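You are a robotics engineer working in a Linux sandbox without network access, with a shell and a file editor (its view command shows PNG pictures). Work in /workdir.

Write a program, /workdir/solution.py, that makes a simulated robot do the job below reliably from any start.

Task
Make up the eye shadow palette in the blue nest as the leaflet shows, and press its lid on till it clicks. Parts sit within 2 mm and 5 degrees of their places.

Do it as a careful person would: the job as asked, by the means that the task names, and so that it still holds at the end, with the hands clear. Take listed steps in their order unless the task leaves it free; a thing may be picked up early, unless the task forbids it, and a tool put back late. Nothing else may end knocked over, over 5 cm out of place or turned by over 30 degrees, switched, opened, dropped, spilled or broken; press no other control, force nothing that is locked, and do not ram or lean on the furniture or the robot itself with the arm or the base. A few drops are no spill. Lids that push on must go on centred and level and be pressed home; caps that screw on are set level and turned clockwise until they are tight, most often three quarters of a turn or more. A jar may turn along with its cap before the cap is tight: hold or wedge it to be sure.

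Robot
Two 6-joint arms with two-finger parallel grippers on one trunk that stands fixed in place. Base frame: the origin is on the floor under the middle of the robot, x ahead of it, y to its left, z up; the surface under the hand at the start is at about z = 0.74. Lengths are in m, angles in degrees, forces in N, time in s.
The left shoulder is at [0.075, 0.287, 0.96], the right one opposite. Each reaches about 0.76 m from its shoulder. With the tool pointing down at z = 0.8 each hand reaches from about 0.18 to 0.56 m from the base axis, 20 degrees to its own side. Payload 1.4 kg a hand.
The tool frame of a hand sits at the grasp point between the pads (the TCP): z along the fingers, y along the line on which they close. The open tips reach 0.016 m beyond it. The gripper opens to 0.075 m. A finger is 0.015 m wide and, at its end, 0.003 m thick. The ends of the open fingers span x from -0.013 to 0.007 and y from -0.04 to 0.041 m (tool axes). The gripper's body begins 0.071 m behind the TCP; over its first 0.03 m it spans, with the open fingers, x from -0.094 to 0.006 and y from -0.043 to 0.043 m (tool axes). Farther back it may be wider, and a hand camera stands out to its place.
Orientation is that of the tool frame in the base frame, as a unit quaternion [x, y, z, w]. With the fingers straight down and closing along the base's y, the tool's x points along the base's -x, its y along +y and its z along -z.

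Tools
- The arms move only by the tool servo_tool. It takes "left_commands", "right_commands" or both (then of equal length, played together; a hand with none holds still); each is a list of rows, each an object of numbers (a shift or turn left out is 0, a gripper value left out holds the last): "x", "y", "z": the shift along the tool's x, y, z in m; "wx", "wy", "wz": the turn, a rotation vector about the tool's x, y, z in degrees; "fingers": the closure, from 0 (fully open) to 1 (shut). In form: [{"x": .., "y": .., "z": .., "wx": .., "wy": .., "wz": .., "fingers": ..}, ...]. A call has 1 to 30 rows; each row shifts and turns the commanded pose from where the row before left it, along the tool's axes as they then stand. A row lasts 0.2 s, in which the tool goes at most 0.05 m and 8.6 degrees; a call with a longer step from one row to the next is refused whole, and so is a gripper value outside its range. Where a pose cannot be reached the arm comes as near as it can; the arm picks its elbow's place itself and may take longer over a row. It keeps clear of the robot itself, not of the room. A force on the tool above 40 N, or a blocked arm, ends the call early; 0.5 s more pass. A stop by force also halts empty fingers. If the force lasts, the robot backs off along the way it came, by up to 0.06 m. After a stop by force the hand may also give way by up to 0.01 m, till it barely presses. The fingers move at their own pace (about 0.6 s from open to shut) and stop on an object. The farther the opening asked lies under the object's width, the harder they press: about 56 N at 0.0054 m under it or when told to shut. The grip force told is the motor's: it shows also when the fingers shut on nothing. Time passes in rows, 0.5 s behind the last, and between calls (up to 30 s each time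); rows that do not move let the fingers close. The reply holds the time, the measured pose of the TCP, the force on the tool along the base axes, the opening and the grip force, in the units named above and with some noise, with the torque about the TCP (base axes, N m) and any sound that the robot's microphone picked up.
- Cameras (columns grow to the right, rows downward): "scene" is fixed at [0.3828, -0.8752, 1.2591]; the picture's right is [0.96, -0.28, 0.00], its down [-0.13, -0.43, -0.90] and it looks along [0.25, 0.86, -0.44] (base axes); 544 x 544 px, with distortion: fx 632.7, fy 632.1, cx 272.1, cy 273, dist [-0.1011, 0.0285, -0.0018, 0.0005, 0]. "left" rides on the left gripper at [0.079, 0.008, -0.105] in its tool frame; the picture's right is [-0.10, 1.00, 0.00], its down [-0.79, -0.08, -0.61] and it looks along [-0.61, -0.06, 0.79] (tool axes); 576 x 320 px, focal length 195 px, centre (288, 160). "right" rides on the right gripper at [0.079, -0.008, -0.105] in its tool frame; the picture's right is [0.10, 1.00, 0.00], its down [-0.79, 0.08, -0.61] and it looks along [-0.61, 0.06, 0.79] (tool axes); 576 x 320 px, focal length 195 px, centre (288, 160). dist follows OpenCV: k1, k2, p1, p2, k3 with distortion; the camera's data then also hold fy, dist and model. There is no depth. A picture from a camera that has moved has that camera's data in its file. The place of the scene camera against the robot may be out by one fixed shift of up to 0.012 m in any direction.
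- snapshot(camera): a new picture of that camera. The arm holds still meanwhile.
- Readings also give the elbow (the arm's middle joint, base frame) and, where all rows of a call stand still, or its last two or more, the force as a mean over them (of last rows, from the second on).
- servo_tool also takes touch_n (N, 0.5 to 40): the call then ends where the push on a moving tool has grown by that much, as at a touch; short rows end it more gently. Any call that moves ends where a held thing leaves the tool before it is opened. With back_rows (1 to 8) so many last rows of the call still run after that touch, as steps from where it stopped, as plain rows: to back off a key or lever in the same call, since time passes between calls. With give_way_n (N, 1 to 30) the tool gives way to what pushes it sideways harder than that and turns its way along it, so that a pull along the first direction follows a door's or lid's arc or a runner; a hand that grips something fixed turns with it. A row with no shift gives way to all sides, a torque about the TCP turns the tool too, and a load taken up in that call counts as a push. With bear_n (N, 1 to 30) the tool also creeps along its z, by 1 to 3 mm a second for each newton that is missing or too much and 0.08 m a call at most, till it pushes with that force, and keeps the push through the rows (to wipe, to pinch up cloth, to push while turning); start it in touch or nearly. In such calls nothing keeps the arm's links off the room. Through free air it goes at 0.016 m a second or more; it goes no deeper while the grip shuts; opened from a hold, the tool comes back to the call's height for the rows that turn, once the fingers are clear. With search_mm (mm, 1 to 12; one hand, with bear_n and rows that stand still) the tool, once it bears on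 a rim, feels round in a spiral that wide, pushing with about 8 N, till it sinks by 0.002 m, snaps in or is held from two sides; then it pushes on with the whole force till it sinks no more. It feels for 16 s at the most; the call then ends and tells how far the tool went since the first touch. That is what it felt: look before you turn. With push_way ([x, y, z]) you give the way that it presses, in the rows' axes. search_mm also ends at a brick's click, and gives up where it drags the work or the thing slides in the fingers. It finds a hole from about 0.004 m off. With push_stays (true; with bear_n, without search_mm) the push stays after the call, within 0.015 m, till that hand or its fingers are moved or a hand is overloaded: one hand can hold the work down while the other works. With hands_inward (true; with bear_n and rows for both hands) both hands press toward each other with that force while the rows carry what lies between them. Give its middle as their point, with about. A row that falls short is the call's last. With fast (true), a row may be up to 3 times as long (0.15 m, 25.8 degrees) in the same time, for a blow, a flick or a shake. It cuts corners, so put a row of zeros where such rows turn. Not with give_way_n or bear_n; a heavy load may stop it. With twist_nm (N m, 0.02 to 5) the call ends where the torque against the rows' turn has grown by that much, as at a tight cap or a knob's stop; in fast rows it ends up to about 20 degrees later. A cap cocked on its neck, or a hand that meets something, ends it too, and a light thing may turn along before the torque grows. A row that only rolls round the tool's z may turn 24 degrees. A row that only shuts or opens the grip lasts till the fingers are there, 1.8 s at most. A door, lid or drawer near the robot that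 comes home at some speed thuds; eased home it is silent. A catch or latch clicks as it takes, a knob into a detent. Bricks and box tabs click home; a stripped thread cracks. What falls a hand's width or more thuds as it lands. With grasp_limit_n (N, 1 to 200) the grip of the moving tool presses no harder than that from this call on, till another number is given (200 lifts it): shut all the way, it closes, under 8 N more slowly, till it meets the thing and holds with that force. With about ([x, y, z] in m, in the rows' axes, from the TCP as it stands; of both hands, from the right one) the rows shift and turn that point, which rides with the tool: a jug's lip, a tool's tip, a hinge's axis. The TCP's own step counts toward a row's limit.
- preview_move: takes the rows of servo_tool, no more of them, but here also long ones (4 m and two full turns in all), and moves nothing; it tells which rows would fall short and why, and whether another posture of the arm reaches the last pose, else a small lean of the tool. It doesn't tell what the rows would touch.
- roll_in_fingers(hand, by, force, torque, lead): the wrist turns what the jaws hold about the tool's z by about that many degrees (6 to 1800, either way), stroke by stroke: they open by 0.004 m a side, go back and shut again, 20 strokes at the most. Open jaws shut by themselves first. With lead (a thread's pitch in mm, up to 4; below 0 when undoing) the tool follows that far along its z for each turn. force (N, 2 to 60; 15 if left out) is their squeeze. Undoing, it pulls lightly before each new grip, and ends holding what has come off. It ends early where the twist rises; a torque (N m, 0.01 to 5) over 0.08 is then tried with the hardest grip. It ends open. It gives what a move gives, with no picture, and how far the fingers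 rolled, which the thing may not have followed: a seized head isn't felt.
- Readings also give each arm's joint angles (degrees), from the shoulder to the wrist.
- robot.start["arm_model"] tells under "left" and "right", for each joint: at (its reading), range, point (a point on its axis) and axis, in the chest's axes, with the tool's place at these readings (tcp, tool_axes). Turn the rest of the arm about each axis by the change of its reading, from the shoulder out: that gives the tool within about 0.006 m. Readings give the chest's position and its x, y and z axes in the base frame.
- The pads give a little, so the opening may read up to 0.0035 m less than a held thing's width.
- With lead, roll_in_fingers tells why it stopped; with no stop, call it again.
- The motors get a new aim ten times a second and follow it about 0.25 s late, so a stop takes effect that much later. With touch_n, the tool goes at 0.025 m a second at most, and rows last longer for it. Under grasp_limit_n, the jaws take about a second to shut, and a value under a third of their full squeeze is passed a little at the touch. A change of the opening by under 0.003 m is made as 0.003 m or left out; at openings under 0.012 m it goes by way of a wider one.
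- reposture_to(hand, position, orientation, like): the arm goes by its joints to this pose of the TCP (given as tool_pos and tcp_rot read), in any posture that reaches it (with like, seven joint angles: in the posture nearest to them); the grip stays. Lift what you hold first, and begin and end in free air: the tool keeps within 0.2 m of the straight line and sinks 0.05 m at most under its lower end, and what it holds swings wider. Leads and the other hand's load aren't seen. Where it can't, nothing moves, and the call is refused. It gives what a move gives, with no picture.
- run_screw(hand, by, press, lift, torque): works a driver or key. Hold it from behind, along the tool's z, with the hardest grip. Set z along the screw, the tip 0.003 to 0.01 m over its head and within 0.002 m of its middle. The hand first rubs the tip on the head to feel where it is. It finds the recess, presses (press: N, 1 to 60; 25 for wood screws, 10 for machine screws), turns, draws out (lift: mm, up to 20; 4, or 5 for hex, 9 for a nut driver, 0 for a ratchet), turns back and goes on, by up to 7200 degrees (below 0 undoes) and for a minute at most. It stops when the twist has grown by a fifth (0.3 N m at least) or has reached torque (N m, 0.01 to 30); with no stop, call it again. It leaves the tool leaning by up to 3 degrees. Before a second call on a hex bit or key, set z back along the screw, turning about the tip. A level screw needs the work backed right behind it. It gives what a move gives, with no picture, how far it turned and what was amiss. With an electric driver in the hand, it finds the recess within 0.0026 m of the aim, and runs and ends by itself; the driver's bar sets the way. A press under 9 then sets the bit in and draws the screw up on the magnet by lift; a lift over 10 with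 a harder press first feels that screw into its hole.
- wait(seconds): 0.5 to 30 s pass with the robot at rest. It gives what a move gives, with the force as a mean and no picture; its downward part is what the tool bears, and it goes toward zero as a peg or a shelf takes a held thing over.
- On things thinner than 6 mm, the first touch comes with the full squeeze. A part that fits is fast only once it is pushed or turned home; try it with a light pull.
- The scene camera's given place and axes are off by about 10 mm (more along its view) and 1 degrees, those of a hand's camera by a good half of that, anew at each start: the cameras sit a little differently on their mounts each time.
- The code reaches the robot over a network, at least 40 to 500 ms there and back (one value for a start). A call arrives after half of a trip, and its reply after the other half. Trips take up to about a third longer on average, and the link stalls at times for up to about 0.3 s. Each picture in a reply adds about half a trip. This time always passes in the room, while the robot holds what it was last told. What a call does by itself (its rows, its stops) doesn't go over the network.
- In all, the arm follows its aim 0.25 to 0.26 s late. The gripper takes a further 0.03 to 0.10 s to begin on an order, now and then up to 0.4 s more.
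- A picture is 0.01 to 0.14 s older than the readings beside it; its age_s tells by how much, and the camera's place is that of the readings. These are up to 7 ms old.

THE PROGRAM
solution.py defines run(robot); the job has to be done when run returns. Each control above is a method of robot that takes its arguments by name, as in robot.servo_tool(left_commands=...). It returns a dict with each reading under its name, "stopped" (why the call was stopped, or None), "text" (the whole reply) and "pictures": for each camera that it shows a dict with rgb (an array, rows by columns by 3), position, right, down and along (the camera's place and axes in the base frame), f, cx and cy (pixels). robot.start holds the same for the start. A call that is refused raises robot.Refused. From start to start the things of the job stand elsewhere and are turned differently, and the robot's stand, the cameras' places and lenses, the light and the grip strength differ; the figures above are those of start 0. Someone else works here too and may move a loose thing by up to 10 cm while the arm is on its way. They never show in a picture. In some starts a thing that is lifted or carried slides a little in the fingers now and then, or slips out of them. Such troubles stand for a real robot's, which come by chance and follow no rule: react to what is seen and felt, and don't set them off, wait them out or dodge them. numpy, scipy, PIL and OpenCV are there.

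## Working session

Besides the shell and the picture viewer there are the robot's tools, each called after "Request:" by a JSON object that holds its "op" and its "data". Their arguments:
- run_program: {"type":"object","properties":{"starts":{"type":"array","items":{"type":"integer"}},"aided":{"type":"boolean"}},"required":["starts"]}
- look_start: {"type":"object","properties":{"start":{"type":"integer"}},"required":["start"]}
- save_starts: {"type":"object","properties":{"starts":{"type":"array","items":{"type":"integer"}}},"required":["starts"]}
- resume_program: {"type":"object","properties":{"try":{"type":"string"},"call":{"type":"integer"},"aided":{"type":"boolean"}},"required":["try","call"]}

Start 0 reads:
time_s: 0.0
left_tool_pos: [0.2615, 0.086, 1.0209]
left_tcp_rot: [0.0, 1.0, 0.001, 0.005]
left_force: [-0.9, 0.6, -0.4]
left_wrist_torque: [-0.01, -0.03, 0.01]
left_gripper_width: 0.075
left_grasp_force: 0.0
left_joint angles: [41.3, 12.1, 0.0, 81.7, 85.7, 90.5, 41.3]
left_elbow: [0.1171, 0.25, 1.2181]
right_tool_pos: [0.2566, -0.4654, 0.9597]
right_tcp_rot: [0.0, 1.0, -0.004, -0.006]
right_force: [0.3, -0.1, -0.1]
right_wrist_torque: [0.02, 0.0, -0.02]
right_gripper_width: 0.075
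right_grasp_force: 0.2
right_joint angles: [-34.0, 4.8, 0.0, 104.4, 71.1, 90.8, -34.0]
right_elbow: [0.0951, -0.3232, 1.2228]
chest position: [0.0, -0.0, 0.9599]
chest axes: [[1.0, -0.0004, 0.0], [0.0004, 1.0, 0.0], [0.0, 0.0, 1.0]]
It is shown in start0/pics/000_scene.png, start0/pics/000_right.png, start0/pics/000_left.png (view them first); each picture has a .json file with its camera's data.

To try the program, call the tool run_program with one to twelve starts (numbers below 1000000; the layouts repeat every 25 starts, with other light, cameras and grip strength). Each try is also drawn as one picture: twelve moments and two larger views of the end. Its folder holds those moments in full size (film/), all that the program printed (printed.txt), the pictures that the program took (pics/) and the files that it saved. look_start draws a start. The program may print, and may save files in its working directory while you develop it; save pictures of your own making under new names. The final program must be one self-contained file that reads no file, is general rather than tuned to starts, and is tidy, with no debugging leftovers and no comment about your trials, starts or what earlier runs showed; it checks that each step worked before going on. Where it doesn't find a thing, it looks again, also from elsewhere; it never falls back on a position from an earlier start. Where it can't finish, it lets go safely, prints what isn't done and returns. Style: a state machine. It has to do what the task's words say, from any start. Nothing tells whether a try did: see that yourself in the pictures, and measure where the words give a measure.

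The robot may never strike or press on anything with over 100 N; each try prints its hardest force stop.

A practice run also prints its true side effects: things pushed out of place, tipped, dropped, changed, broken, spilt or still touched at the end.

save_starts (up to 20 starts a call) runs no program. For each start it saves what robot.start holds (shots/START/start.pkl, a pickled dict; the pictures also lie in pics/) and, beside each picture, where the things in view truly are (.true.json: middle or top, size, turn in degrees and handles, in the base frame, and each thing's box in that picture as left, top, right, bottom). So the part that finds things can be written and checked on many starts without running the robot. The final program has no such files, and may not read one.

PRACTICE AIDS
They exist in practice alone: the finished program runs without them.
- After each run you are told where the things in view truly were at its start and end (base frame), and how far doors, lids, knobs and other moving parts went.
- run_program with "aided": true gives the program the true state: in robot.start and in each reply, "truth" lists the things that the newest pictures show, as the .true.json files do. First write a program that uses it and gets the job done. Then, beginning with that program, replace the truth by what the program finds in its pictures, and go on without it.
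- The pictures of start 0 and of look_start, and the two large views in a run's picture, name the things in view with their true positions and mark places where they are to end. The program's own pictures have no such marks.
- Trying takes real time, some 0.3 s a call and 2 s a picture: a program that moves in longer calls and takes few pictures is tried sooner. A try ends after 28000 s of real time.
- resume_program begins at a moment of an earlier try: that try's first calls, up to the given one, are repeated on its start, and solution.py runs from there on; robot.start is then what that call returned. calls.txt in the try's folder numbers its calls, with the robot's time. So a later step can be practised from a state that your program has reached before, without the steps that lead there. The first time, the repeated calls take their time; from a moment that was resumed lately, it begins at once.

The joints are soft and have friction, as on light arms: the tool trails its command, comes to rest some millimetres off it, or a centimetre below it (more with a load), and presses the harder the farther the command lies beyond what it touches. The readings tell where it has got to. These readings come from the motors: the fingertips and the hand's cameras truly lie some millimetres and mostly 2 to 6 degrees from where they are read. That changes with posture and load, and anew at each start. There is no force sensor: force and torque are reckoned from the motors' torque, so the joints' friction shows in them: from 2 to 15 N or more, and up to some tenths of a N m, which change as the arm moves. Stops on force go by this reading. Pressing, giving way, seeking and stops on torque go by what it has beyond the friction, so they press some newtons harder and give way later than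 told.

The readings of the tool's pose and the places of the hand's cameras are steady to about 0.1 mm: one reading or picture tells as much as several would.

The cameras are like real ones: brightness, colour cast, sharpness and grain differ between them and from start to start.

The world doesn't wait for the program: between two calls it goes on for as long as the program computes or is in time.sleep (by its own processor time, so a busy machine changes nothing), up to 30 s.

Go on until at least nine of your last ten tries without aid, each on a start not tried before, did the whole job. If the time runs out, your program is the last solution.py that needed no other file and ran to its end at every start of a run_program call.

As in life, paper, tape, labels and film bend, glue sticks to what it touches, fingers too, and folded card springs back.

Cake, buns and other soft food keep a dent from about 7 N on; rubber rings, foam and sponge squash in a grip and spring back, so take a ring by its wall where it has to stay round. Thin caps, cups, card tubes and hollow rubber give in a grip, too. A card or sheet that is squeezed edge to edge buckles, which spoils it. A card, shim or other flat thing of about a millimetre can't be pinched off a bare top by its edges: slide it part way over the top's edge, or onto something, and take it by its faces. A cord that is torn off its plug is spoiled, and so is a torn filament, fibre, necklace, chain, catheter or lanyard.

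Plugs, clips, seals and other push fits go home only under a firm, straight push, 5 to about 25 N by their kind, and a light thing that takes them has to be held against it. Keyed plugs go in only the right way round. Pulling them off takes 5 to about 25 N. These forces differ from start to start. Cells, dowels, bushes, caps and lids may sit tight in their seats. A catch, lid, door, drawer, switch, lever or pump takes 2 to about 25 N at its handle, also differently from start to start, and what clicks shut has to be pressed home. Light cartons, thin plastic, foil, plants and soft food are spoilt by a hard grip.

```bash
cd /workdir; ls -laR . | head -50; cat start0/pics/*.json; nproc; free -g; python3 -V
```

```text
.:
total 16
drwxr-xr-x  4 agent agent 4096 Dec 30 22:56 .
drwxr-xr-x 22 root  root  4096 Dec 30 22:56 ..
drwxr-xr-x  2 agent agent 4096 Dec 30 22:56 pics
drwxr-xr-x  3 agent agent 4096 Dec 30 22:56 start0

./pics:
total 8
drwxr-xr-x 2 agent agent 4096 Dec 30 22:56 .
drwxr-xr-x 4 agent agent 4096 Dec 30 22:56 ..

./start0:
total 12
drwxr-xr-x 3 agent agent 4096 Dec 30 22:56 .
drwxr-xr-x 4 agent agent 4096 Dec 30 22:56 ..
drwxr-xr-x 2 agent agent 4096 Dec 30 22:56 pics

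./start0/pics:
total 1064
drwxr-xr-x 2 agent agent   4096 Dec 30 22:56 .
drwxr-xr-x 3 agent agent   4096 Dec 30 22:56 ..
-rw-r--r-- 1 agent agent    196 Jan  1  1970 000_left.json
-rw-r--r-- 1 agent agent 310467 Jan  1  1970 000_left.png
-rw-r--r-- 1 agent agent    199 Jan  1  1970 000_right.json
-rw-r--r-- 1 agent agent 264021 Jan  1  1970 000_right.png
-rw-r--r-- 1 agent agent    276 Jan  1  1970 000_scene.json
-rw-r--r-- 1 agent agent 490299 Jan  1  1970 000_scene.png
{"position": [0.1816, 0.0923, 1.1249], "right": [0.0976, 0.9952, 0.002], "down": [0.7799, -0.0778, 0.6211], "along": [0.6183, -0.059, -0.7838], "f": 194.7, "cx": 288.0, "cy": 160.0, "age_s": 0.04}{"position": [0.1794, -0.4717, 1.0647], "right": [-0.0971, 0.9953, -0.009], "down": [0.7936, 0.0829, 0.6028], "along": [0.6007, 0.0514, -0.7979], "f": 194.7, "cx": 288.0, "cy": 160.0, "age_s": 0.044}{"position": [0.3828, -0.8752, 1.2591], "right": [0.9593, -0.2823, 0.0], "down": [-0.1253, -0.426, -0.896], "along": [0.2529, 0.8596, -0.4441], "f": 632.7, "cx": 272.1, "cy": 273.0, "fy": 632.1, "dist": [-0.1011, 0.0285, -0.0018, 0.0005, 0], "model": "radial", "age_s": 0.101}2
               total        used        free      shared  buff/cache   available
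Mem:               3           0           3           0           0           3
Swap:              0           0           0
Python 3.13.15
```

View /workdir/start0/pics/000_scene.png

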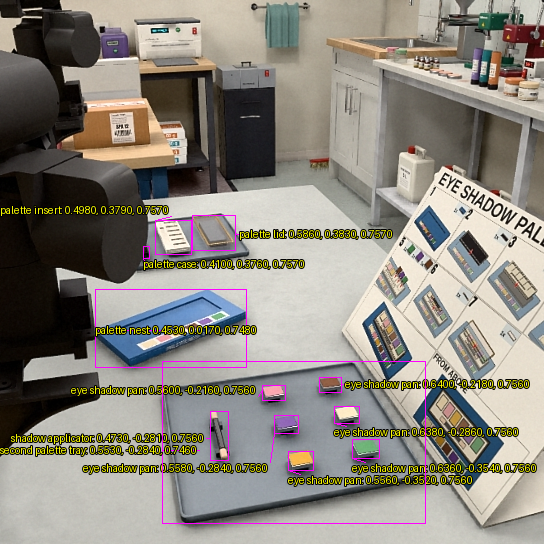

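View /workdir/start0/pics/000_right.png

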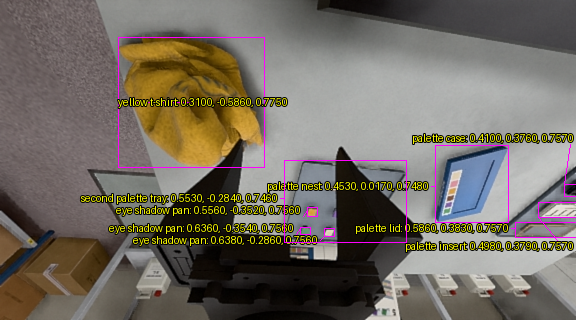

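View /workdir/start0/pics/000_left.png

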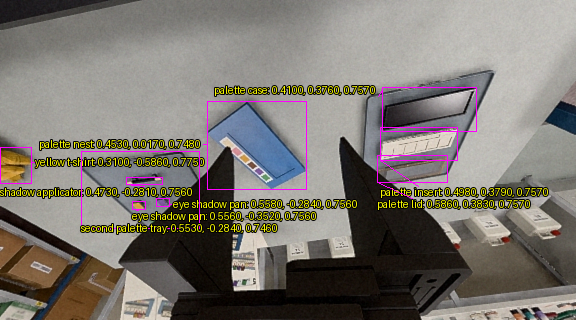

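Request:
{"op": "save_starts", "data": {"starts": [0,1,2,3,4,5,6,7,8,9,10,11,12,13,14,15,16,17,18,19]}}

```text
shots/0: start.pkl, pics/000_scene.true.json, pics/000_right.true.json, pics/000_left.true.json
shots/1: start.pkl, pics/000_scene.true.json, pics/000_right.true.json, pics/000_left.true.json
shots/2: start.pkl, pics/000_scene.true.json, pics/000_right.true.json, pics/000_left.true.json
shots/3: start.pkl, pics/000_scene.true.json, pics/000_right.true.json, pics/000_left.true.json
shots/4: start.pkl, pics/000_scene.true.json, pics/000_right.true.json, pics/000_left.true.json
shots/5: start.pkl, pics/000_scene.true.json, pics/000_right.true.json, pics/000_left.true.json
shots/6: start.pkl, pics/000_scene.true.json, pics/000_right.true.json, pics/000_left.true.json
shots/7: start.pkl, pics/000_scene.true.json, pics/000_right.true.json, pics/000_left.true.json
shots/8: start.pkl, pics/000_scene.true.json, pics/000_right.true.json, pics/000_left.true.json
shots/9: start.pkl, pics/000_scene.true.json, pics/000_right.true.json, pics/000_left.true.json
shots/10: start.pkl, pics/000_scene.true.json, pics/000_right.true.json, pics/000_left.true.json
shots/11: start.pkl, pics/000_scene.true.json, pics/000_right.true.json, pics/000_left.true.json
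shots/12: start.pkl, pics/000_scene.true.json, pics/000_right.true.json, pics/000_left.true.json
shots/13: start.pkl, pics/000_scene.true.json, pics/000_right.true.json, pics/000_left.true.json
shots/14: start.pkl, pics/000_scene.true.json, pics/000_right.true.json, pics/000_left.true.json
shots/15: start.pkl, pics/000_scene.true.json, pics/000_right.true.json, pics/000_left.true.json
shots/16: start.pkl, pics/000_scene.true.json, pics/000_right.true.json, pics/000_left.true.json
shots/17: start.pkl, pics/000_scene.true.json, pics/000_right.true.json, pics/000_left.true.json
shots/18: start.pkl, pics/000_scene.true.json, pics/000_right.true.json, pics/000_left.true.json
shots/19: start.pkl, pics/000_scene.true.json, pics/000_right.true.json, pics/000_left.true.json
```

```bash
cd /workdir; ls -R shots | head -40; cat shots/0/pics/*scene*.true.json
```

```text
shots:
0
1
10
11
12
13
14
15
16
17
18
19
2
3
4
5
6
7
8
9

shots/0:
pics
start.pkl

shots/0/pics:
000_left.json
000_left.png
000_left.true.json
000_right.json
000_right.png
000_right.true.json
000_scene.json
000_scene.png
000_scene.true.json

shots/1:
pics
start.pkl
{"time_s": 0.0, "things": [{"name": "palette nest", "centre": [0.453, 0.017, 0.748], "size": [0.22, 0.11, 0.016], "yaw": 25.0, "tilt": 0, "foot_top_z": [0.74, 0.756], "box": [95, 289, 246, 367]}, {"name": "palette case", "centre": [0.41, 0.376, 0.757], "size": [0.17, 0.056, 0.01], "yaw": -88.0, "tilt": 0, "foot_top_z": [0.752, 0.762], "box": [143, 246, 149, 258]}, {"name": "palette insert", "centre": [0.498, 0.379, 0.757], "size": [0.163, 0.049, 0.01], "yaw": -88.0, "tilt": 0, "foot_top_z": [0.752, 0.762], "box": [155, 220, 191, 254]}, {"name": "eye shadow pan", "centre": [0.64, -0.218, 0.756], "size": [0.021, 0.026, 0.007], "yaw": -92.0, "tilt": 0, "foot_top_z":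 [0.753, 0.76], "box": [319, 377, 341, 392]}, {"name": "eye shadow pan", "centre": [0.638, -0.286, 0.756], "size": [0.021, 0.026, 0.007], "yaw": -92.0, "tilt": 0, "foot_top_z": [0.753, 0.76], "box": [334, 406, 359, 423]}, {"name": "eye shadow pan", "centre": [0.636, -0.354, 0.756], "size": [0.021, 0.026, 0.007], "yaw": -92.0, "tilt": 0, "foot_top_z": [0.753, 0.76], "box": [352, 439, 379, 458]}, {"name": "eye shadow pan", "centre": [0.56, -0.216, 0.756], "size": [0.021, 0.026, 0.007], "yaw": -92.0, "tilt": 0, "foot_top_z": [0.753, 0.76], "box": [262, 385, 285, 400]}, {"name": "eye shadow pan", "centre": [0.558, -0.284, 0.756], "size": [0.021, 0.026, 0.007], "yaw": -92.0, "tilt": 0, "foot_top_z": [0.753, 0.76], "box": [274, 415, 298, 433]}, {"name": "eye shadow pan", "centre": [0.556, -0.352, 0.756], "size": [0.021, 0.026, 0.007], "yaw": -92.0, "tilt": 0, "foot_top_z": [0.753, 0.76], "box": [288, 451, 313, 470]}, {"name": "shadow applicator", "centre": [0.473, -0.281, 0.756], "size": [0.089, 0.008, 0.007], "yaw": -92.0, "tilt": 0, "foot_top_z": [0.753, 0.76], "box": [210, 411, 228, 460]}, {"name": "palette lid", "centre": [0.586, 0.383, 0.757], "size": [0.17, 0.056, 0.011], "yaw": -88.0, "tilt": 0, "foot_top_z": [0.752, 0.762], "box": [192, 215, 235, 250]}, {"name": "yellow t-shirt", "centre": [0.31, -0.586, 0.775], "corners": [[0.242, -0.695, 0.744], [0.421, -0.575, 0.751], [0.373, -0.484, 0.747], [0.22, -0.564, 0.752]], "top_z": 0.868, "own_corners": [[0.305, -0.667, 0.742], [0.287, -0.591, 0.741], [0.408, -0.57, 0.741], [0.237, -0.647, 0.743]], "lies_open": 0.17, "neck": [0.362, -0.494, 0.742]}, {"name": "second palette tray", "centre": [0.553, -0.284, 0.746], "size": [0.24, 0.28, 0.013], "yaw": -92.0, "tilt": 0, "foot_top_z": [0.74, 0.753], "box": [162, 361, 425, 523]}]}
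```

```bash
cd /workdir; cat > /tmp/a.py <<'E'
import pickle, json, glob
import numpy as np
from PIL import Image
s=pickle.load(open('shots/0/start.pkl','rb'))
for k,v in s.items():
    if k=='pictures':
        for c,p in v.items(): print(c,{a:(b if a!='rgb' else b.shape) for a,b in p.items()})
    else: print(k,':',v)
for i in range(20):
    T={}
    for c in ('scene','left','right'):
        for t in json.load(open(f'shots/{i}/pics/000_{c}.true.json'))['things']:
            T[(t['name'],tuple(t['centre']))]=t
    print('---',i)
    for k,t in sorted(T.items()):
        if 'pan' in k[0]: continue
        print('  ',k[0],t['centre'],t.get('size'),t.get('yaw'))
ims=[Image.open(f'shots/{i}/pics/000_scene.png') for i in range(20)]
for j in range(0,20,6):
    W=Image.new('RGB',(544*3,544*2))
    for k,im in enumerate(ims[j:j+6]): W.paste(im,((k%3)*544,(k//3)*544))
    W.save(f'/tmp/m{j}.png')
im=ims[0].crop((330,150,544,530)).resize((214*4,380*4),Image.LANCZOS); im.save('/tmp/leaf.png')
E
python3 /tmp/a.py
```

```text
stopped : None
text : time_s: 0.0
left_tool_pos: [0.2615, 0.086, 1.0209]
left_tcp_rot: [0.0, 1.0, 0.001, 0.005]
left_force: [-0.9, 0.6, -0.4]
left_wrist_torque: [-0.01, -0.03, 0.01]
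left_gripper_width: 0.075
left_grasp_force: 0.0
left_joint angles: [41.3, 12.1, 0.0, 81.7, 85.7, 90.5, 41.3]
left_elbow: [0.1171, 0.25, 1.2181]
right_tool_pos: [0.2566, -0.4654, 0.9597]
right_tcp_rot: [0.0, 1.0, -0.004, -0.006]
right_force: [0.3, -0.1, -0.1]
right_wrist_torque: [0.02, 0.0, -0.02]
right_gripper_width: 0.075
right_grasp_force: 0.2
right_joint angles: [-34.0, 4.8, 0.0, 104.4, 71.1, 90.8, -34.0]
right_elbow: [0.0951, -0.3232, 1.2228]
chest position: [0.0, -0.0, 0.9599]
chest axes: [[1.0, -0.0004, 0.0], [0.0004, 1.0, 0.0], [0.0, 0.0, 1.0]]
time_s : 0.0
left_tool_pos : [0.2615, 0.086, 1.0209]
left_tcp_rot : [0.0, 1.0, 0.001, 0.005]
left_force : [-0.9, 0.6, -0.4]
left_wrist_torque : [-0.01, -0.03, 0.01]
left_gripper_width : 0.075
left_grasp_force : 0.0
left_joint angles : [41.3, 12.1, 0.0, 81.7, 85.7, 90.5, 41.3]
left_elbow : [0.1171, 0.25, 1.2181]
right_tool_pos : [0.2566, -0.4654, 0.9597]
right_tcp_rot : [0.0, 1.0, -0.004, -0.006]
right_force : [0.3, -0.1, -0.1]
right_wrist_torque : [0.02, 0.0, -0.02]
right_gripper_width : 0.075
right_grasp_force : 0.2
right_joint angles : [-34.0, 4.8, 0.0, 104.4, 71.1, 90.8, -34.0]
right_elbow : [0.0951, -0.3232, 1.2228]
chest position : [0.0, -0.0, 0.9599]
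chest axes : [[1.0, -0.0004, 0.0], [0.0004, 1.0, 0.0], [0.0, 0.0, 1.0]]
scene {'position': array([ 0.3828, -0.8752,  1.2591]), 'right': array([ 0.9593, -0.2823,  0.    ]), 'down': array([-0.1253, -0.426 , -0.896 ]), 'along': array([ 0.2529,  0.8596, -0.4441]), 'f': 632.7, 'cx': 272.1, 'cy': 273.0, 'fy': 632.1, 'dist': array([-0.1011,  0.0285, -0.0018,  0.0005,  0.    ]), 'model': 'radial', 'age_s': 0.101, 'rgb': (544, 544, 3)}
right {'position': array([ 0.1794, -0.4717,  1.0647]), 'right': array([-0.0971,  0.9953, -0.009 ]), 'down': array([0.7936, 0.0829, 0.6028]), 'along': array([ 0.6007,  0.0514, -0.7979]), 'f': 194.7, 'cx': 288.0, 'cy': 160.0, 'age_s': 0.044, 'rgb': (320, 576, 3)}
left {'position': array([0.1816, 0.0923, 1.1249]), 'right': array([0.0976, 0.9952, 0.002 ]), 'down': array([ 0.7799, -0.0778,  0.6211]), 'along': array([ 0.6183, -0.059 , -0.7838]), 'f': 194.7, 'cx': 288.0, 'cy': 160.0, 'age_s': 0.04, 'rgb': (320, 576, 3)}
arm_model : {'left': {'at': [41.32, 12.12, 0.0, 81.73, 85.73, 90.47, 41.33], 'range': [[-148.0, 173.0], [-88.0, 118.0], [0.0, 0.0], [2.0, 175.0], [-88.0, 88.0], [2.0, 178.0], [-118.0, 118.0]], 'point': [[0.06, 0.3, -0.0409], [0.075, 0.2868, 0.0], [0.075, 0.2868, 0.0], [0.1166, 0.2502, 0.2581], [0.3032, 0.0861, 0.3016], [0.3333, 0.0597, 0.2278], [0.304, 0.0858, 0.1923]], 'axis': [[0.0, 0.0, -1.0], [0.6602, 0.7511, 0.0], [0.0, 0.0, 0.0], [0.6602, 0.7511, 0.0], [0.6602, 0.7511, 0.0], [0.751, -0.6602, 0.0074], [-0.0109, -0.0013, 0.9999]], 'slides': [False, False, False, False, False, False, False], 'tcp': [0.2615, 0.086, 0.0608], 'tool_axes': [[-0.9999, -0.0003, -0.0109], [-0.0003, 1.0, 0.0013], [0.0109, 0.0013, -0.9999]]}, 'right': {'at': [-33.98, 4.77, 0.0, 104.39, 71.08, 90.82, -33.96], 'range': [[-148.0, 173.0], [-88.0, 118.0], [0.0, 0.0],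 [2.0, 175.0], [-88.0, 88.0], [2.0, 178.0], [-118.0, 118.0]], 'point': [[0.06, -0.3, -0.0409], [0.0766, -0.3112, 0.0], [0.0766, -0.3112, 0.0], [0.0948, -0.3234, 0.2631], [0.303, -0.4638, 0.2394], [0.3355, -0.4857, 0.1652], [0.3024, -0.464, 0.1301]], 'axis': [[0.0, 0.0, 1.0], [0.559, 0.8292, 0.0], [0.0, 0.0, 0.0], [0.559, 0.8292, 0.0], [0.559, 0.8292, 0.0], [-0.8292, 0.559, 0.0041], [-0.0114, -0.0095, -0.9999]], 'slides': [False, False, False, False, False, False, False], 'tcp': [0.2569, -0.4652, -0.0004], 'tool_axes': [[-0.9999, 0.0005, 0.0114], [0.0003, 1.0, -0.0095], [-0.0114, -0.0095, -0.9999]]}}
--- 0
   palette case [0.41, 0.376, 0.757] [0.17, 0.056, 0.01] -88.0
   palette insert [0.498, 0.379, 0.757] [0.163, 0.049, 0.01] -88.0
   palette lid [0.586, 0.383, 0.757] [0.17, 0.056, 0.011] -88.0
   palette nest [0.453, 0.017, 0.748] [0.22, 0.11, 0.016] 25.0
   second palette tray [0.553, -0.284, 0.746] [0.24, 0.28, 0.013] -92.0
   shadow applicator [0.473, -0.281, 0.756] [0.089, 0.008, 0.007] -92.0
   yellow t-shirt [0.31, -0.586, 0.775] None None
--- 1
   first palette tray [0.552, 0.385, 0.75] [0.24, 0.28, 0.02] -106.0
   gift box [0.19, 0.74, 0.885] [0.15, 0.11, 0.07] 0.0
   gift box lid [0.19, 0.817, 0.977] None None
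   palette case [0.467, 0.409, 0.757] [0.17, 0.056, 0.01] -106.0
   palette insert [0.552, 0.385, 0.757] [0.163, 0.049, 0.01] -106.0
   palette lid [0.636, 0.36, 0.757] [0.17, 0.056, 0.011] -106.0
   palette nest [0.409, -0.007, 0.748] [0.22, 0.11, 0.016] -50.0
   shadow applicator [0.441, -0.277, 0.756] [0.089, 0.008, 0.007] -106.0
   small parcel [0.4, 0.8, 0.9] [0.2, 0.15, 0.1] 0.0
   yellow t-shirt [0.31, -0.686, 0.775] None None
--- 2
   first palette tray [0.544, 0.382, 0.75] [0.24, 0.28, 0.02] -109.0
   palette case [0.46, 0.411, 0.757] [0.17, 0.056, 0.01] -109.0
   palette insert [0.544, 0.382, 0.757] [0.163, 0.049, 0.01] -109.0
   palette lid [0.627, 0.353, 0.757] [0.17, 0.056, 0.011] -109.0
   palette nest [0.397, 0.038, 0.748] [0.22, 0.11, 0.016] -102.0
   second palette tray [0.526, -0.313, 0.746] [0.24, 0.28, 0.013] -89.0
   shadow applicator [0.446, -0.315, 0.756] [0.089, 0.008, 0.007] -89.0
   yellow t-shirt [0.31, -0.686, 0.775] None None
--- 3
   first palette tray [0.496, 0.3, 0.75] [0.24, 0.28, 0.02] -70.0
   palette case [0.413, 0.27, 0.757] [0.17, 0.056, 0.01] -70.0
   palette insert [0.496, 0.3, 0.757] [0.163, 0.049, 0.01] -70.0
   palette lid [0.579, 0.331, 0.757] [0.17, 0.056, 0.011] -70.0
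   palette nest [0.439, -0.026, 0.748] [0.22, 0.11, 0.016] 49.0
   second palette tray [0.531, -0.332, 0.746] [0.24, 0.28, 0.013] -93.0
   shadow applicator [0.451, -0.328, 0.756] [0.089, 0.008, 0.007] -93.0
   yellow t-shirt [0.31, -0.686, 0.775] None None
--- 4
   first palette tray [0.54, 0.284, 0.75] [0.24, 0.28, 0.02] -75.0
   palette case [0.455, 0.262, 0.757] [0.17, 0.056, 0.01] -75.0
   palette insert [0.54, 0.284, 0.757] [0.163, 0.049, 0.01] -75.0
   palette lid [0.625, 0.307, 0.757] [0.17, 0.056, 0.011] -75.0
   palette nest [0.384, -0.093, 0.748] [0.22, 0.11, 0.016] -175.0
   second palette tray [0.535, -0.368, 0.746] [0.24, 0.28, 0.013] -80.0
   shadow applicator [0.456, -0.381, 0.756] [0.089, 0.008, 0.007] -80.0
   yellow t-shirt [0.31, -0.736, 0.775] None None
--- 5
   first palette tray [0.518, 0.291, 0.75] [0.24, 0.28, 0.02] -93.0
   palette case [0.431, 0.296, 0.757] [0.17, 0.056, 0.01] -93.0
   palette insert [0.518, 0.291, 0.757] [0.163, 0.049, 0.01] -93.0
   palette lid [0.606, 0.286, 0.757] [0.17, 0.056, 0.011] -93.0
   palette nest [0.417, 0.009, 0.748] [0.22, 0.11, 0.016] 28.0
   second palette tray [0.513, -0.358, 0.746] [0.24, 0.28, 0.013] -108.0
   shadow applicator [0.436, -0.334, 0.756] [0.089, 0.008, 0.007] -108.0
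   yellow t-shirt [0.31, -0.686, 0.775] None None
--- 6
   first palette tray [0.569, 0.362, 0.75] [0.24, 0.28, 0.02] -106.0
   gift box [0.19, 0.74, 0.885] [0.15, 0.11, 0.07] 0.0
   palette case [0.485, 0.386, 0.757] [0.17, 0.056, 0.01] -106.0
   palette insert [0.569, 0.362, 0.757] [0.163, 0.049, 0.01] -106.0
   palette lid [0.653, 0.337, 0.757] [0.17, 0.056, 0.011] -106.0
   palette nest [0.432, -0.075, 0.748] [0.22, 0.11, 0.016] -37.0
   second palette tray [0.546, -0.377, 0.746] [0.24, 0.28, 0.013] -91.0
   shadow applicator [0.466, -0.375, 0.756] [0.089, 0.008, 0.007] -91.0
   small parcel [0.4, 0.8, 0.9] [0.2, 0.15, 0.1] 0.0
   yellow t-shirt [0.31, -0.686, 0.775] None None
--- 7
   first palette tray [0.524, 0.362, 0.75] [0.24, 0.28, 0.02] -103.0
   gift box [0.19, 0.74, 0.885] [0.15, 0.11, 0.07] 0.0
   gift box lid [0.19, 0.817, 0.977] None None
   palette case [0.438, 0.382, 0.757] [0.17, 0.056, 0.01] -103.0
   palette insert [0.524, 0.362, 0.757] [0.163, 0.049, 0.01] -103.0
   palette lid [0.61, 0.343, 0.757] [0.17, 0.056, 0.011] -103.0
   palette nest [0.477, -0.033, 0.748] [0.22, 0.11, 0.016] -149.0
   shadow applicator [0.473, -0.317, 0.756] [0.089, 0.008, 0.007] -90.0
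   small parcel [0.4, 0.8, 0.9] [0.2, 0.15, 0.1] 0.0
   yellow t-shirt [0.31, -0.686, 0.775] None None
--- 8
   first palette tray [0.553, 0.367, 0.75] [0.24, 0.28, 0.02] -83.0
   gift box [0.19, 0.74, 0.885] [0.15, 0.11, 0.07] 0.0
   palette case [0.466, 0.357, 0.757] [0.17, 0.056, 0.01] -83.0
   palette insert [0.553, 0.367, 0.757] [0.163, 0.049, 0.01] -83.0
   palette lid [0.641, 0.377, 0.757] [0.17, 0.056, 0.011] -83.0
   palette nest [0.448, 0.094, 0.748] [0.22, 0.11, 0.016] 156.0
   second palette tray [0.531, -0.308, 0.746] [0.24, 0.28, 0.013] -86.0
   shadow applicator [0.451, -0.313, 0.756] [0.089, 0.008, 0.007] -86.0
   small parcel [0.4, 0.8, 0.9] [0.2, 0.15, 0.1] 0.0
   yellow t-shirt [0.31, -0.686, 0.775] None None
--- 9
   first palette tray [0.492, 0.22, 0.75] [0.24, 0.28, 0.02] -74.0
   gift box [0.19, 0.69, 0.885] [0.15, 0.11, 0.07] 0.0
   palette case [0.407, 0.196, 0.757] [0.17, 0.056, 0.01] -74.0
   palette insert [0.492, 0.22, 0.757] [0.163, 0.049, 0.01] -74.0
   palette lid [0.577, 0.244, 0.757] [0.17, 0.056, 0.011] -74.0
   palette nest [0.472, -0.095, 0.748] [0.22, 0.11, 0.016] 131.0
   second palette tray [0.543, -0.359, 0.746] [0.24, 0.28, 0.013] -93.0
   shadow applicator [0.463, -0.354, 0.756] [0.089, 0.008, 0.007] -93.0
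   small parcel [0.4, 0.75, 0.9] [0.2, 0.15, 0.1] 0.0
   yellow t-shirt [0.31, -0.736, 0.775] None None
--- 10
   first palette tray [0.494, 0.28, 0.75] [0.24, 0.28, 0.02] -69.0
   palette case [0.412, 0.249, 0.757] [0.17, 0.056, 0.01] -69.0
   palette insert [0.494, 0.28, 0.757] [0.163, 0.049, 0.01] -69.0
   palette lid [0.577, 0.312, 0.757] [0.17, 0.056, 0.011] -69.0
   palette nest [0.413, -0.019, 0.748] [0.22, 0.11, 0.016] -42.0
   second palette tray [0.555, -0.326, 0.746] [0.24, 0.28, 0.013] -92.0
   shadow applicator [0.475, -0.323, 0.756] [0.089, 0.008, 0.007] -92.0
   yellow t-shirt [0.31, -0.686, 0.775] None None
--- 11
   first palette tray [0.53, 0.448, 0.75] [0.24, 0.28, 0.02] -95.0
   palette case [0.443, 0.456, 0.757] [0.17, 0.056, 0.01] -95.0
   palette insert [0.53, 0.448, 0.757] [0.163, 0.049, 0.01] -95.0
   palette lid [0.618, 0.441, 0.757] [0.17, 0.056, 0.011] -95.0
   palette nest [0.426, 0.096, 0.748] [0.22, 0.11, 0.016] 151.0
   second palette tray [0.523, -0.256, 0.746] [0.24, 0.28, 0.013] -95.0
   shadow applicator [0.444, -0.249, 0.756] [0.089, 0.008, 0.007] -95.0
   yellow t-shirt [0.31, -0.586, 0.775] None None
--- 12
   first palette tray [0.562, 0.231, 0.75] [0.24, 0.28, 0.02] -112.0
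   gift box [0.19, 0.69, 0.885] [0.15, 0.11, 0.07] 0.0
   palette case [0.48, 0.265, 0.757] [0.17, 0.056, 0.01] -112.0
   palette insert [0.562, 0.231, 0.757] [0.163, 0.049, 0.01] -112.0
   palette lid [0.643, 0.198, 0.757] [0.17, 0.056, 0.011] -112.0
   palette nest [0.451, -0.094, 0.748] [0.22, 0.11, 0.016] 67.0
   second palette tray [0.523, -0.411, 0.746] [0.24, 0.28, 0.013] -84.0
   shadow applicator [0.443, -0.42, 0.756] [0.089, 0.008, 0.007] -84.0
   small parcel [0.4, 0.75, 0.9] [0.2, 0.15, 0.1] 0.0
   yellow t-shirt [0.31, -0.736, 0.775] None None
--- 13
   first palette tray [0.511, 0.352, 0.75] [0.24, 0.28, 0.02] -97.0
   palette case [0.424, 0.363, 0.757] [0.17, 0.056, 0.01] -97.0
   palette insert [0.511, 0.352, 0.757] [0.163, 0.049, 0.01] -97.0
   palette lid [0.598, 0.341, 0.757] [0.17, 0.056, 0.011] -97.0
   palette nest [0.399, 0.009, 0.748] [0.22, 0.11, 0.016] -139.0
   second palette tray [0.493, -0.318, 0.746] [0.24, 0.28, 0.013] -89.0
   shadow applicator [0.413, -0.32, 0.756] [0.089, 0.008, 0.007] -89.0
   yellow t-shirt [0.31, -0.686, 0.775] None None
--- 14
   gift box [0.19, 0.74, 0.885] [0.15, 0.11, 0.07] 0.0
   gift box lid [0.19, 0.817, 0.977] None None
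   palette case [0.464, 0.359, 0.757] [0.17, 0.056, 0.01] -81.0
   palette insert [0.551, 0.373, 0.757] [0.163, 0.049, 0.01] -81.0
   palette lid [0.638, 0.386, 0.757] [0.17, 0.056, 0.011] -81.0
   palette nest [0.428, 0.058, 0.748] [0.22, 0.11, 0.016] 27.0
   second palette tray [0.535, -0.364, 0.746] [0.24, 0.28, 0.013] -103.0
   shadow applicator [0.457, -0.346, 0.756] [0.089, 0.008, 0.007] -103.0
   small parcel [0.4, 0.8, 0.9] [0.2, 0.15, 0.1] 0.0
   yellow t-shirt [0.31, -0.686, 0.775] None None
--- 15
   first palette tray [0.529, 0.351, 0.75] [0.24, 0.28, 0.02] -105.0
   palette case [0.444, 0.373, 0.757] [0.17, 0.056, 0.01] -105.0
   palette insert [0.529, 0.351, 0.757] [0.163, 0.049, 0.01] -105.0
   palette lid [0.614, 0.329, 0.757] [0.17, 0.056, 0.011] -105.0
   palette nest [0.479, 0.05, 0.748] [0.22, 0.11, 0.016] -113.0
   second palette tray [0.536, -0.322, 0.746] [0.24, 0.28, 0.013] -100.0
   shadow applicator [0.458, -0.308, 0.756] [0.089, 0.008, 0.007] -100.0
   yellow t-shirt [0.31, -0.686, 0.775] None None
--- 16
   first palette tray [0.562, 0.338, 0.75] [0.24, 0.28, 0.02] -111.0
   first tester stand tray [0.46, -0.626, 0.551] [0.24, 0.28, 0.013] -90.0
   palette case [0.48, 0.37, 0.757] [0.17, 0.056, 0.01] -111.0
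   palette insert [0.562, 0.338, 0.757] [0.163, 0.049, 0.01] -111.0
   palette lid [0.644, 0.306, 0.757] [0.17, 0.056, 0.011] -111.0
   palette nest [0.466, 0.016, 0.748] [0.22, 0.11, 0.016] 46.0
   second palette tray [0.549, -0.374, 0.746] [0.24, 0.28, 0.013] -95.0
   shadow applicator [0.47, -0.368, 0.756] [0.089, 0.008, 0.007] -95.0
   yellow t-shirt [0.31, -0.686, 0.775] None None
--- 17
   first palette tray [0.497, 0.38, 0.75] [0.24, 0.28, 0.02] -74.0
   palette case [0.413, 0.355, 0.757] [0.17, 0.056, 0.01] -74.0
   palette insert [0.497, 0.38, 0.757] [0.163, 0.049, 0.01] -74.0
   palette lid [0.582, 0.405, 0.757] [0.17, 0.056, 0.011] -74.0
   palette nest [0.444, 0.046, 0.748] [0.22, 0.11, 0.016] -25.0
   second palette tray [0.539, -0.282, 0.746] [0.24, 0.28, 0.013] -88.0
   shadow applicator [0.459, -0.284, 0.756] [0.089, 0.008, 0.007] -88.0
   yellow t-shirt [0.31, -0.586, 0.775] None None
--- 18
   first palette tray [0.535, 0.344, 0.75] [0.24, 0.28, 0.02] -113.0
   palette case [0.454, 0.379, 0.757] [0.17, 0.056, 0.01] -113.0
   palette insert [0.535, 0.344, 0.757] [0.163, 0.049, 0.01] -113.0
   palette lid [0.615, 0.31, 0.757] [0.17, 0.056, 0.011] -113.0
   palette nest [0.449, 0.011, 0.748] [0.22, 0.11, 0.016] -93.0
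   second palette tray [0.529, -0.301, 0.746] [0.24, 0.28, 0.013] -106.0
   shadow applicator [0.452, -0.278, 0.756] [0.089, 0.008, 0.007] -106.0
   yellow t-shirt [0.31, -0.686, 0.775] None None
--- 19
   first palette tray [0.548, 0.425, 0.75] [0.24, 0.28, 0.02] -115.0
   gift box [0.19, 0.79, 0.885] [0.15, 0.11, 0.07] 0.0
   palette case [0.469, 0.462, 0.757] [0.17, 0.056, 0.01] -115.0
   palette insert [0.548, 0.425, 0.757] [0.163, 0.049, 0.01] -115.0
   palette lid [0.628, 0.388, 0.757] [0.17, 0.056, 0.011] -115.0
   palette nest [0.413, 0.055, 0.748] [0.22, 0.11, 0.016] -165.0
   second palette tray [0.528, -0.277, 0.746] [0.24, 0.28, 0.013] -86.0
   shadow applicator [0.448, -0.283, 0.756] [0.089, 0.008, 0.007] -86.0
   small parcel [0.4, 0.85, 0.9] [0.2, 0.15, 0.1] 0.0
   yellow t-shirt [0.31, -0.636, 0.775] None None
```

View /tmp/m0.png

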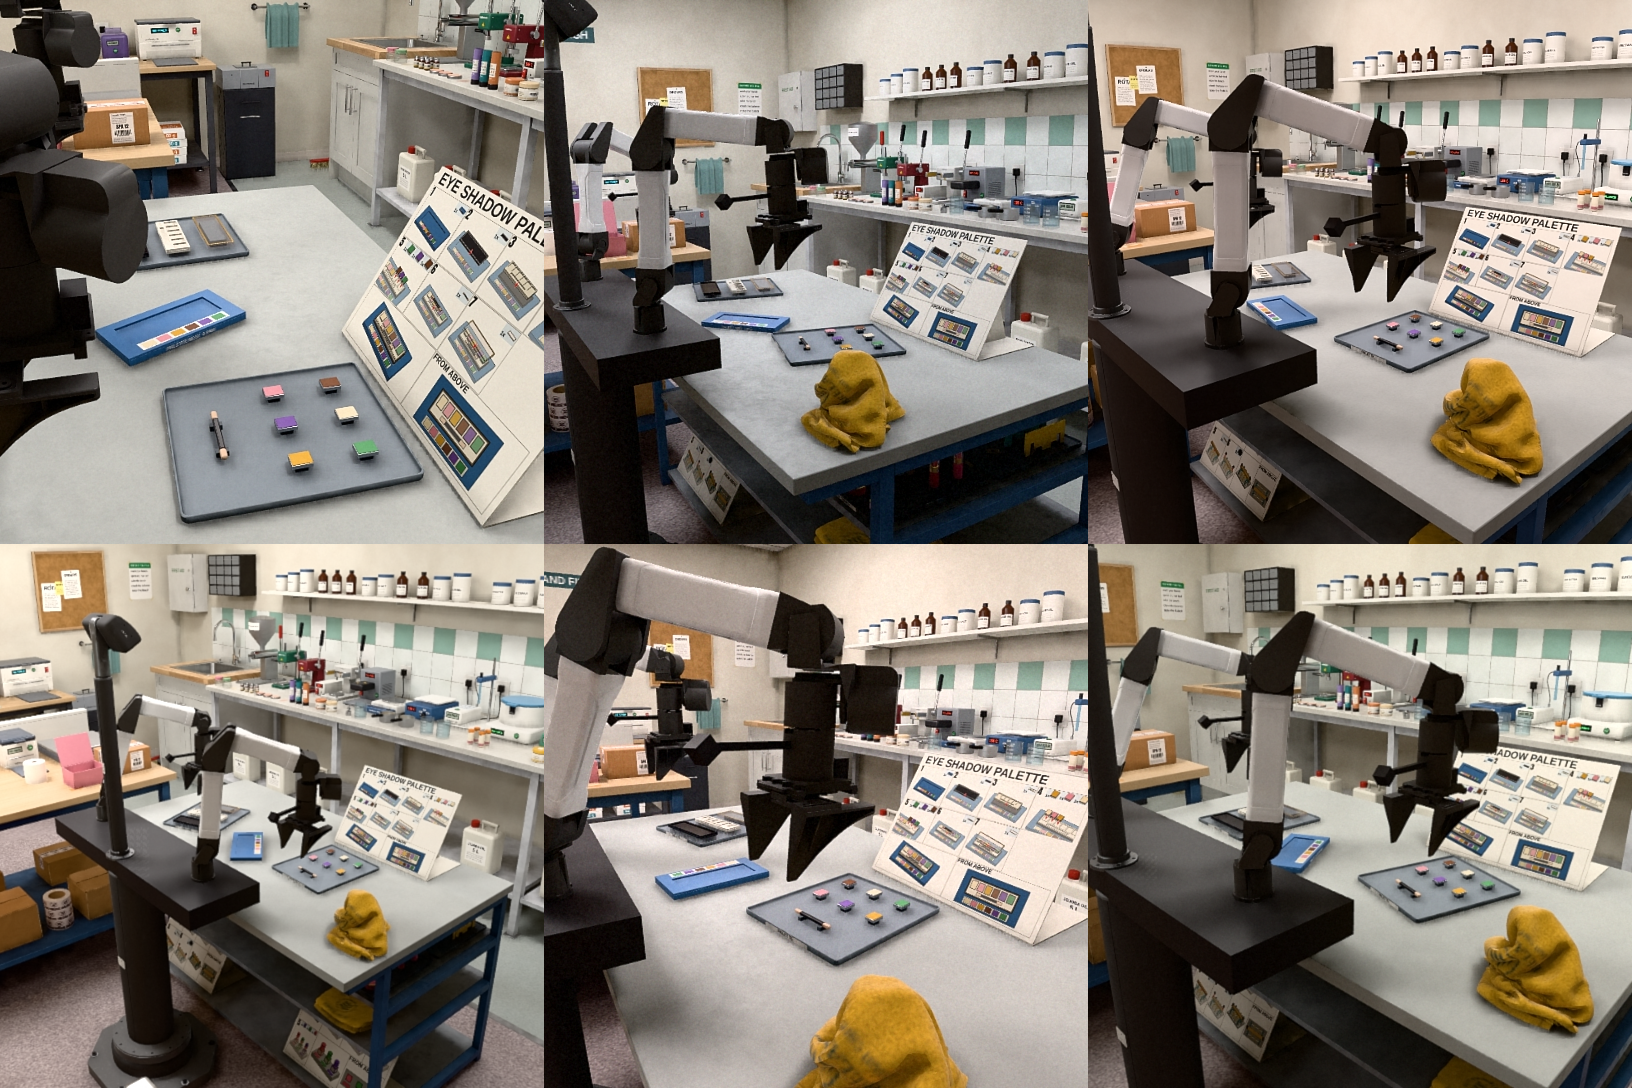

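View /tmp/leaf.png

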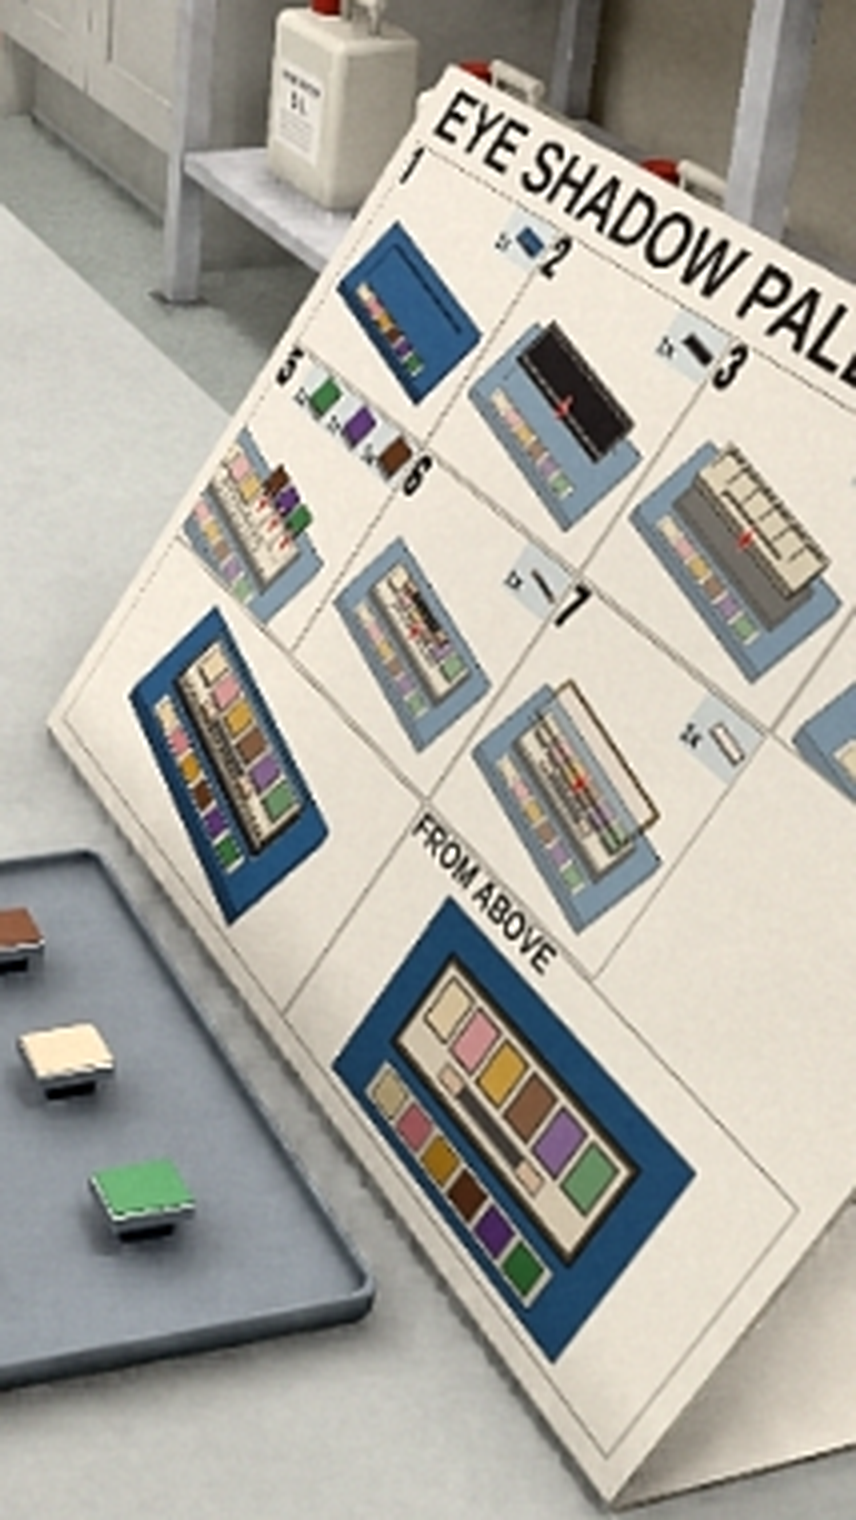

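View /tmp/m6.png

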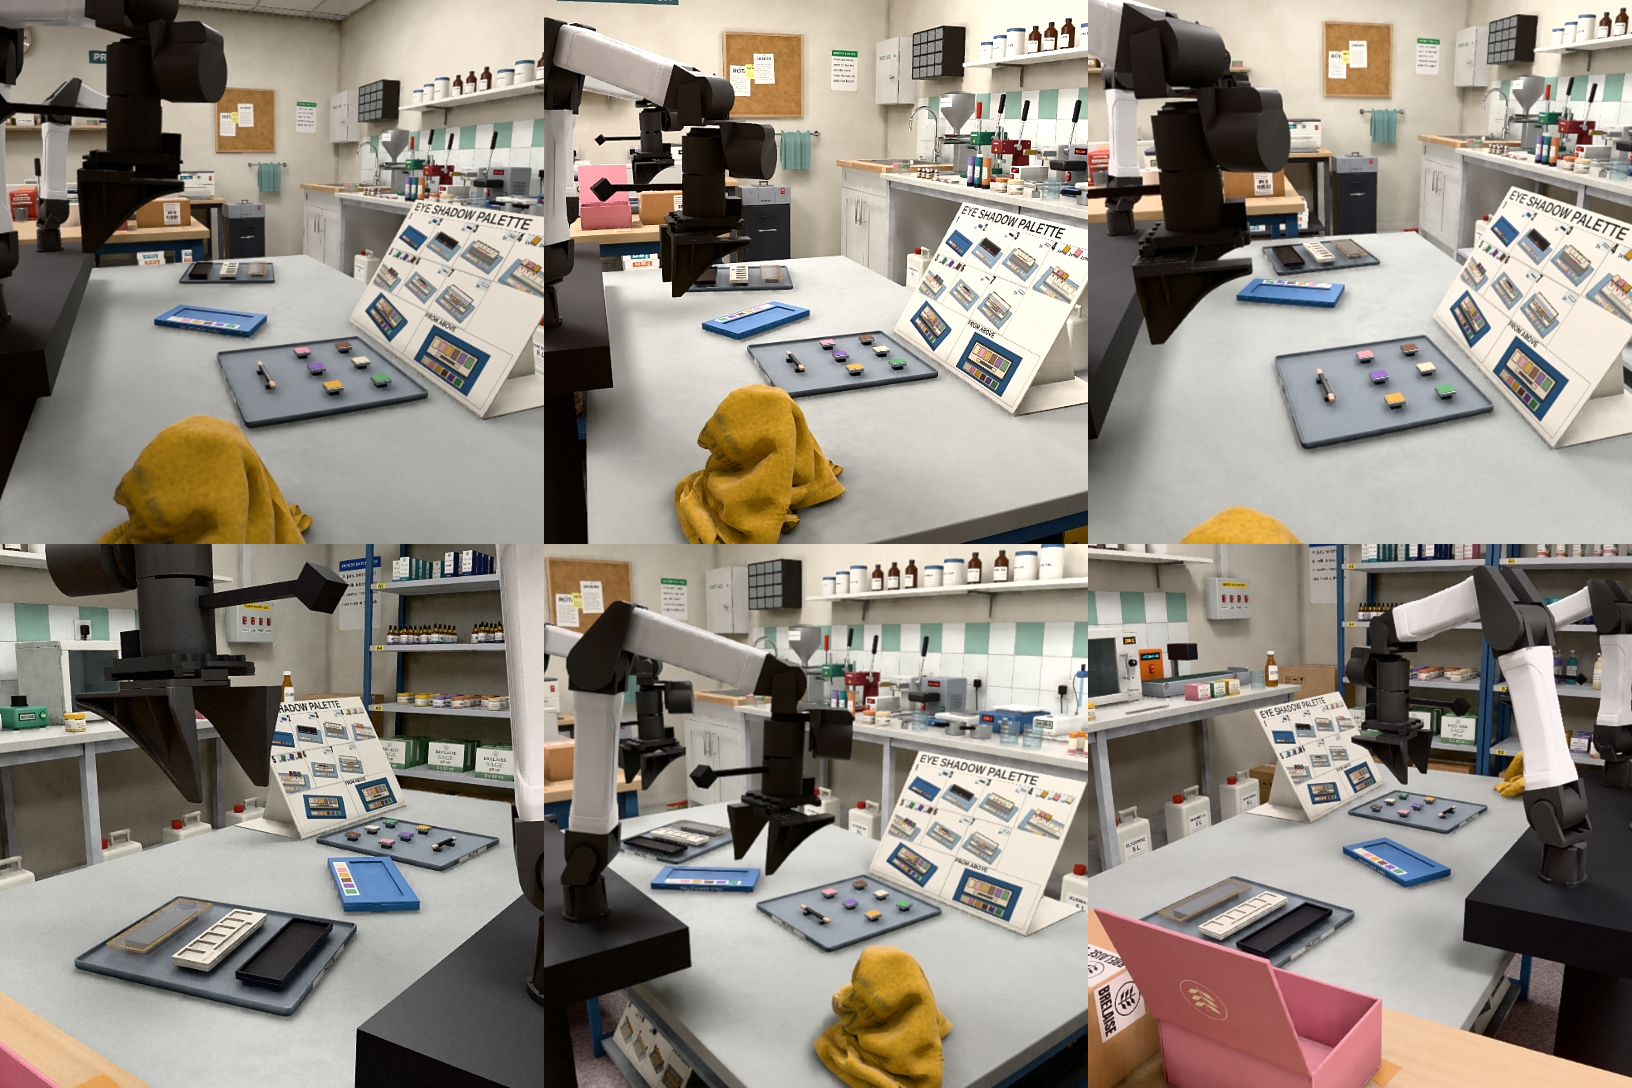

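Request:
{"op": "look_start", "data": {"start": 4}}

```text
time_s: 0.0
left_tool_pos: [0.3202, 0.1027, 0.9603]
left_tcp_rot: [-0.001, 1.0, 0.001, 0.004]
left_force: [-1.3, 0.7, 0.8]
left_wrist_torque: [0.01, 0.01, 0.01]
left_gripper_width: 0.0749
left_grasp_force: 0.1
left_joint angles: [33.1, 19.7, 0.0, 85.8, 74.1, 90.4, 33.2]
left_elbow: [0.1508, 0.24, 1.2091]
right_tool_pos: [0.2813, -0.5731, 0.9615]
right_tcp_rot: [0.001, 1.0, -0.01, -0.002]
right_force: [-0.5, 0.2, 0.3]
right_wrist_torque: [-0.01, 0.01, 0.0]
right_gripper_width: 0.0749
right_grasp_force: 0.0
right_joint angles: [-45.4, 23.6, 0.0, 80.2, 75.6, 91.0, -45.3]
right_elbow: [0.148, -0.3898, 1.2021]
chest position: [-0.0, -0.0, 0.96]
chest axes: [[1.0, -0.0004, 0.0], [0.0004, 1.0, 0.0], [0.0, 0.0, 1.0]]
pictures: runs/002_start4/pics/000_scene.png, runs/002_start4/pics/000_right.png, runs/002_start4/pics/000_left.png
```

Request:
{"op": "save_starts", "data": {"starts": [20,21,22,23,24,25,26,27,28,29]}}

```text
shots/20: start.pkl, pics/000_scene.true.json, pics/000_right.true.json, pics/000_left.true.json
shots/21: start.pkl, pics/000_scene.true.json, pics/000_right.true.json, pics/000_left.true.json
shots/22: start.pkl, pics/000_scene.true.json, pics/000_right.true.json, pics/000_left.true.json
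shots/23: start.pkl, pics/000_scene.true.json, pics/000_right.true.json, pics/000_left.true.json
shots/24: start.pkl, pics/000_scene.true.json, pics/000_right.true.json, pics/000_left.true.json
shots/25: start.pkl, pics/000_scene.true.json, pics/000_right.true.json, pics/000_left.true.json
shots/26: start.pkl, pics/000_scene.true.json, pics/000_right.true.json, pics/000_left.true.json
shots/27: start.pkl, pics/000_scene.true.json, pics/000_right.true.json, pics/000_left.true.json
shots/28: start.pkl, pics/000_scene.true.json, pics/000_right.true.json, pics/000_left.true.json
shots/29: start.pkl, pics/000_scene.true.json, pics/000_right.true.json, pics/000_left.true.json
```

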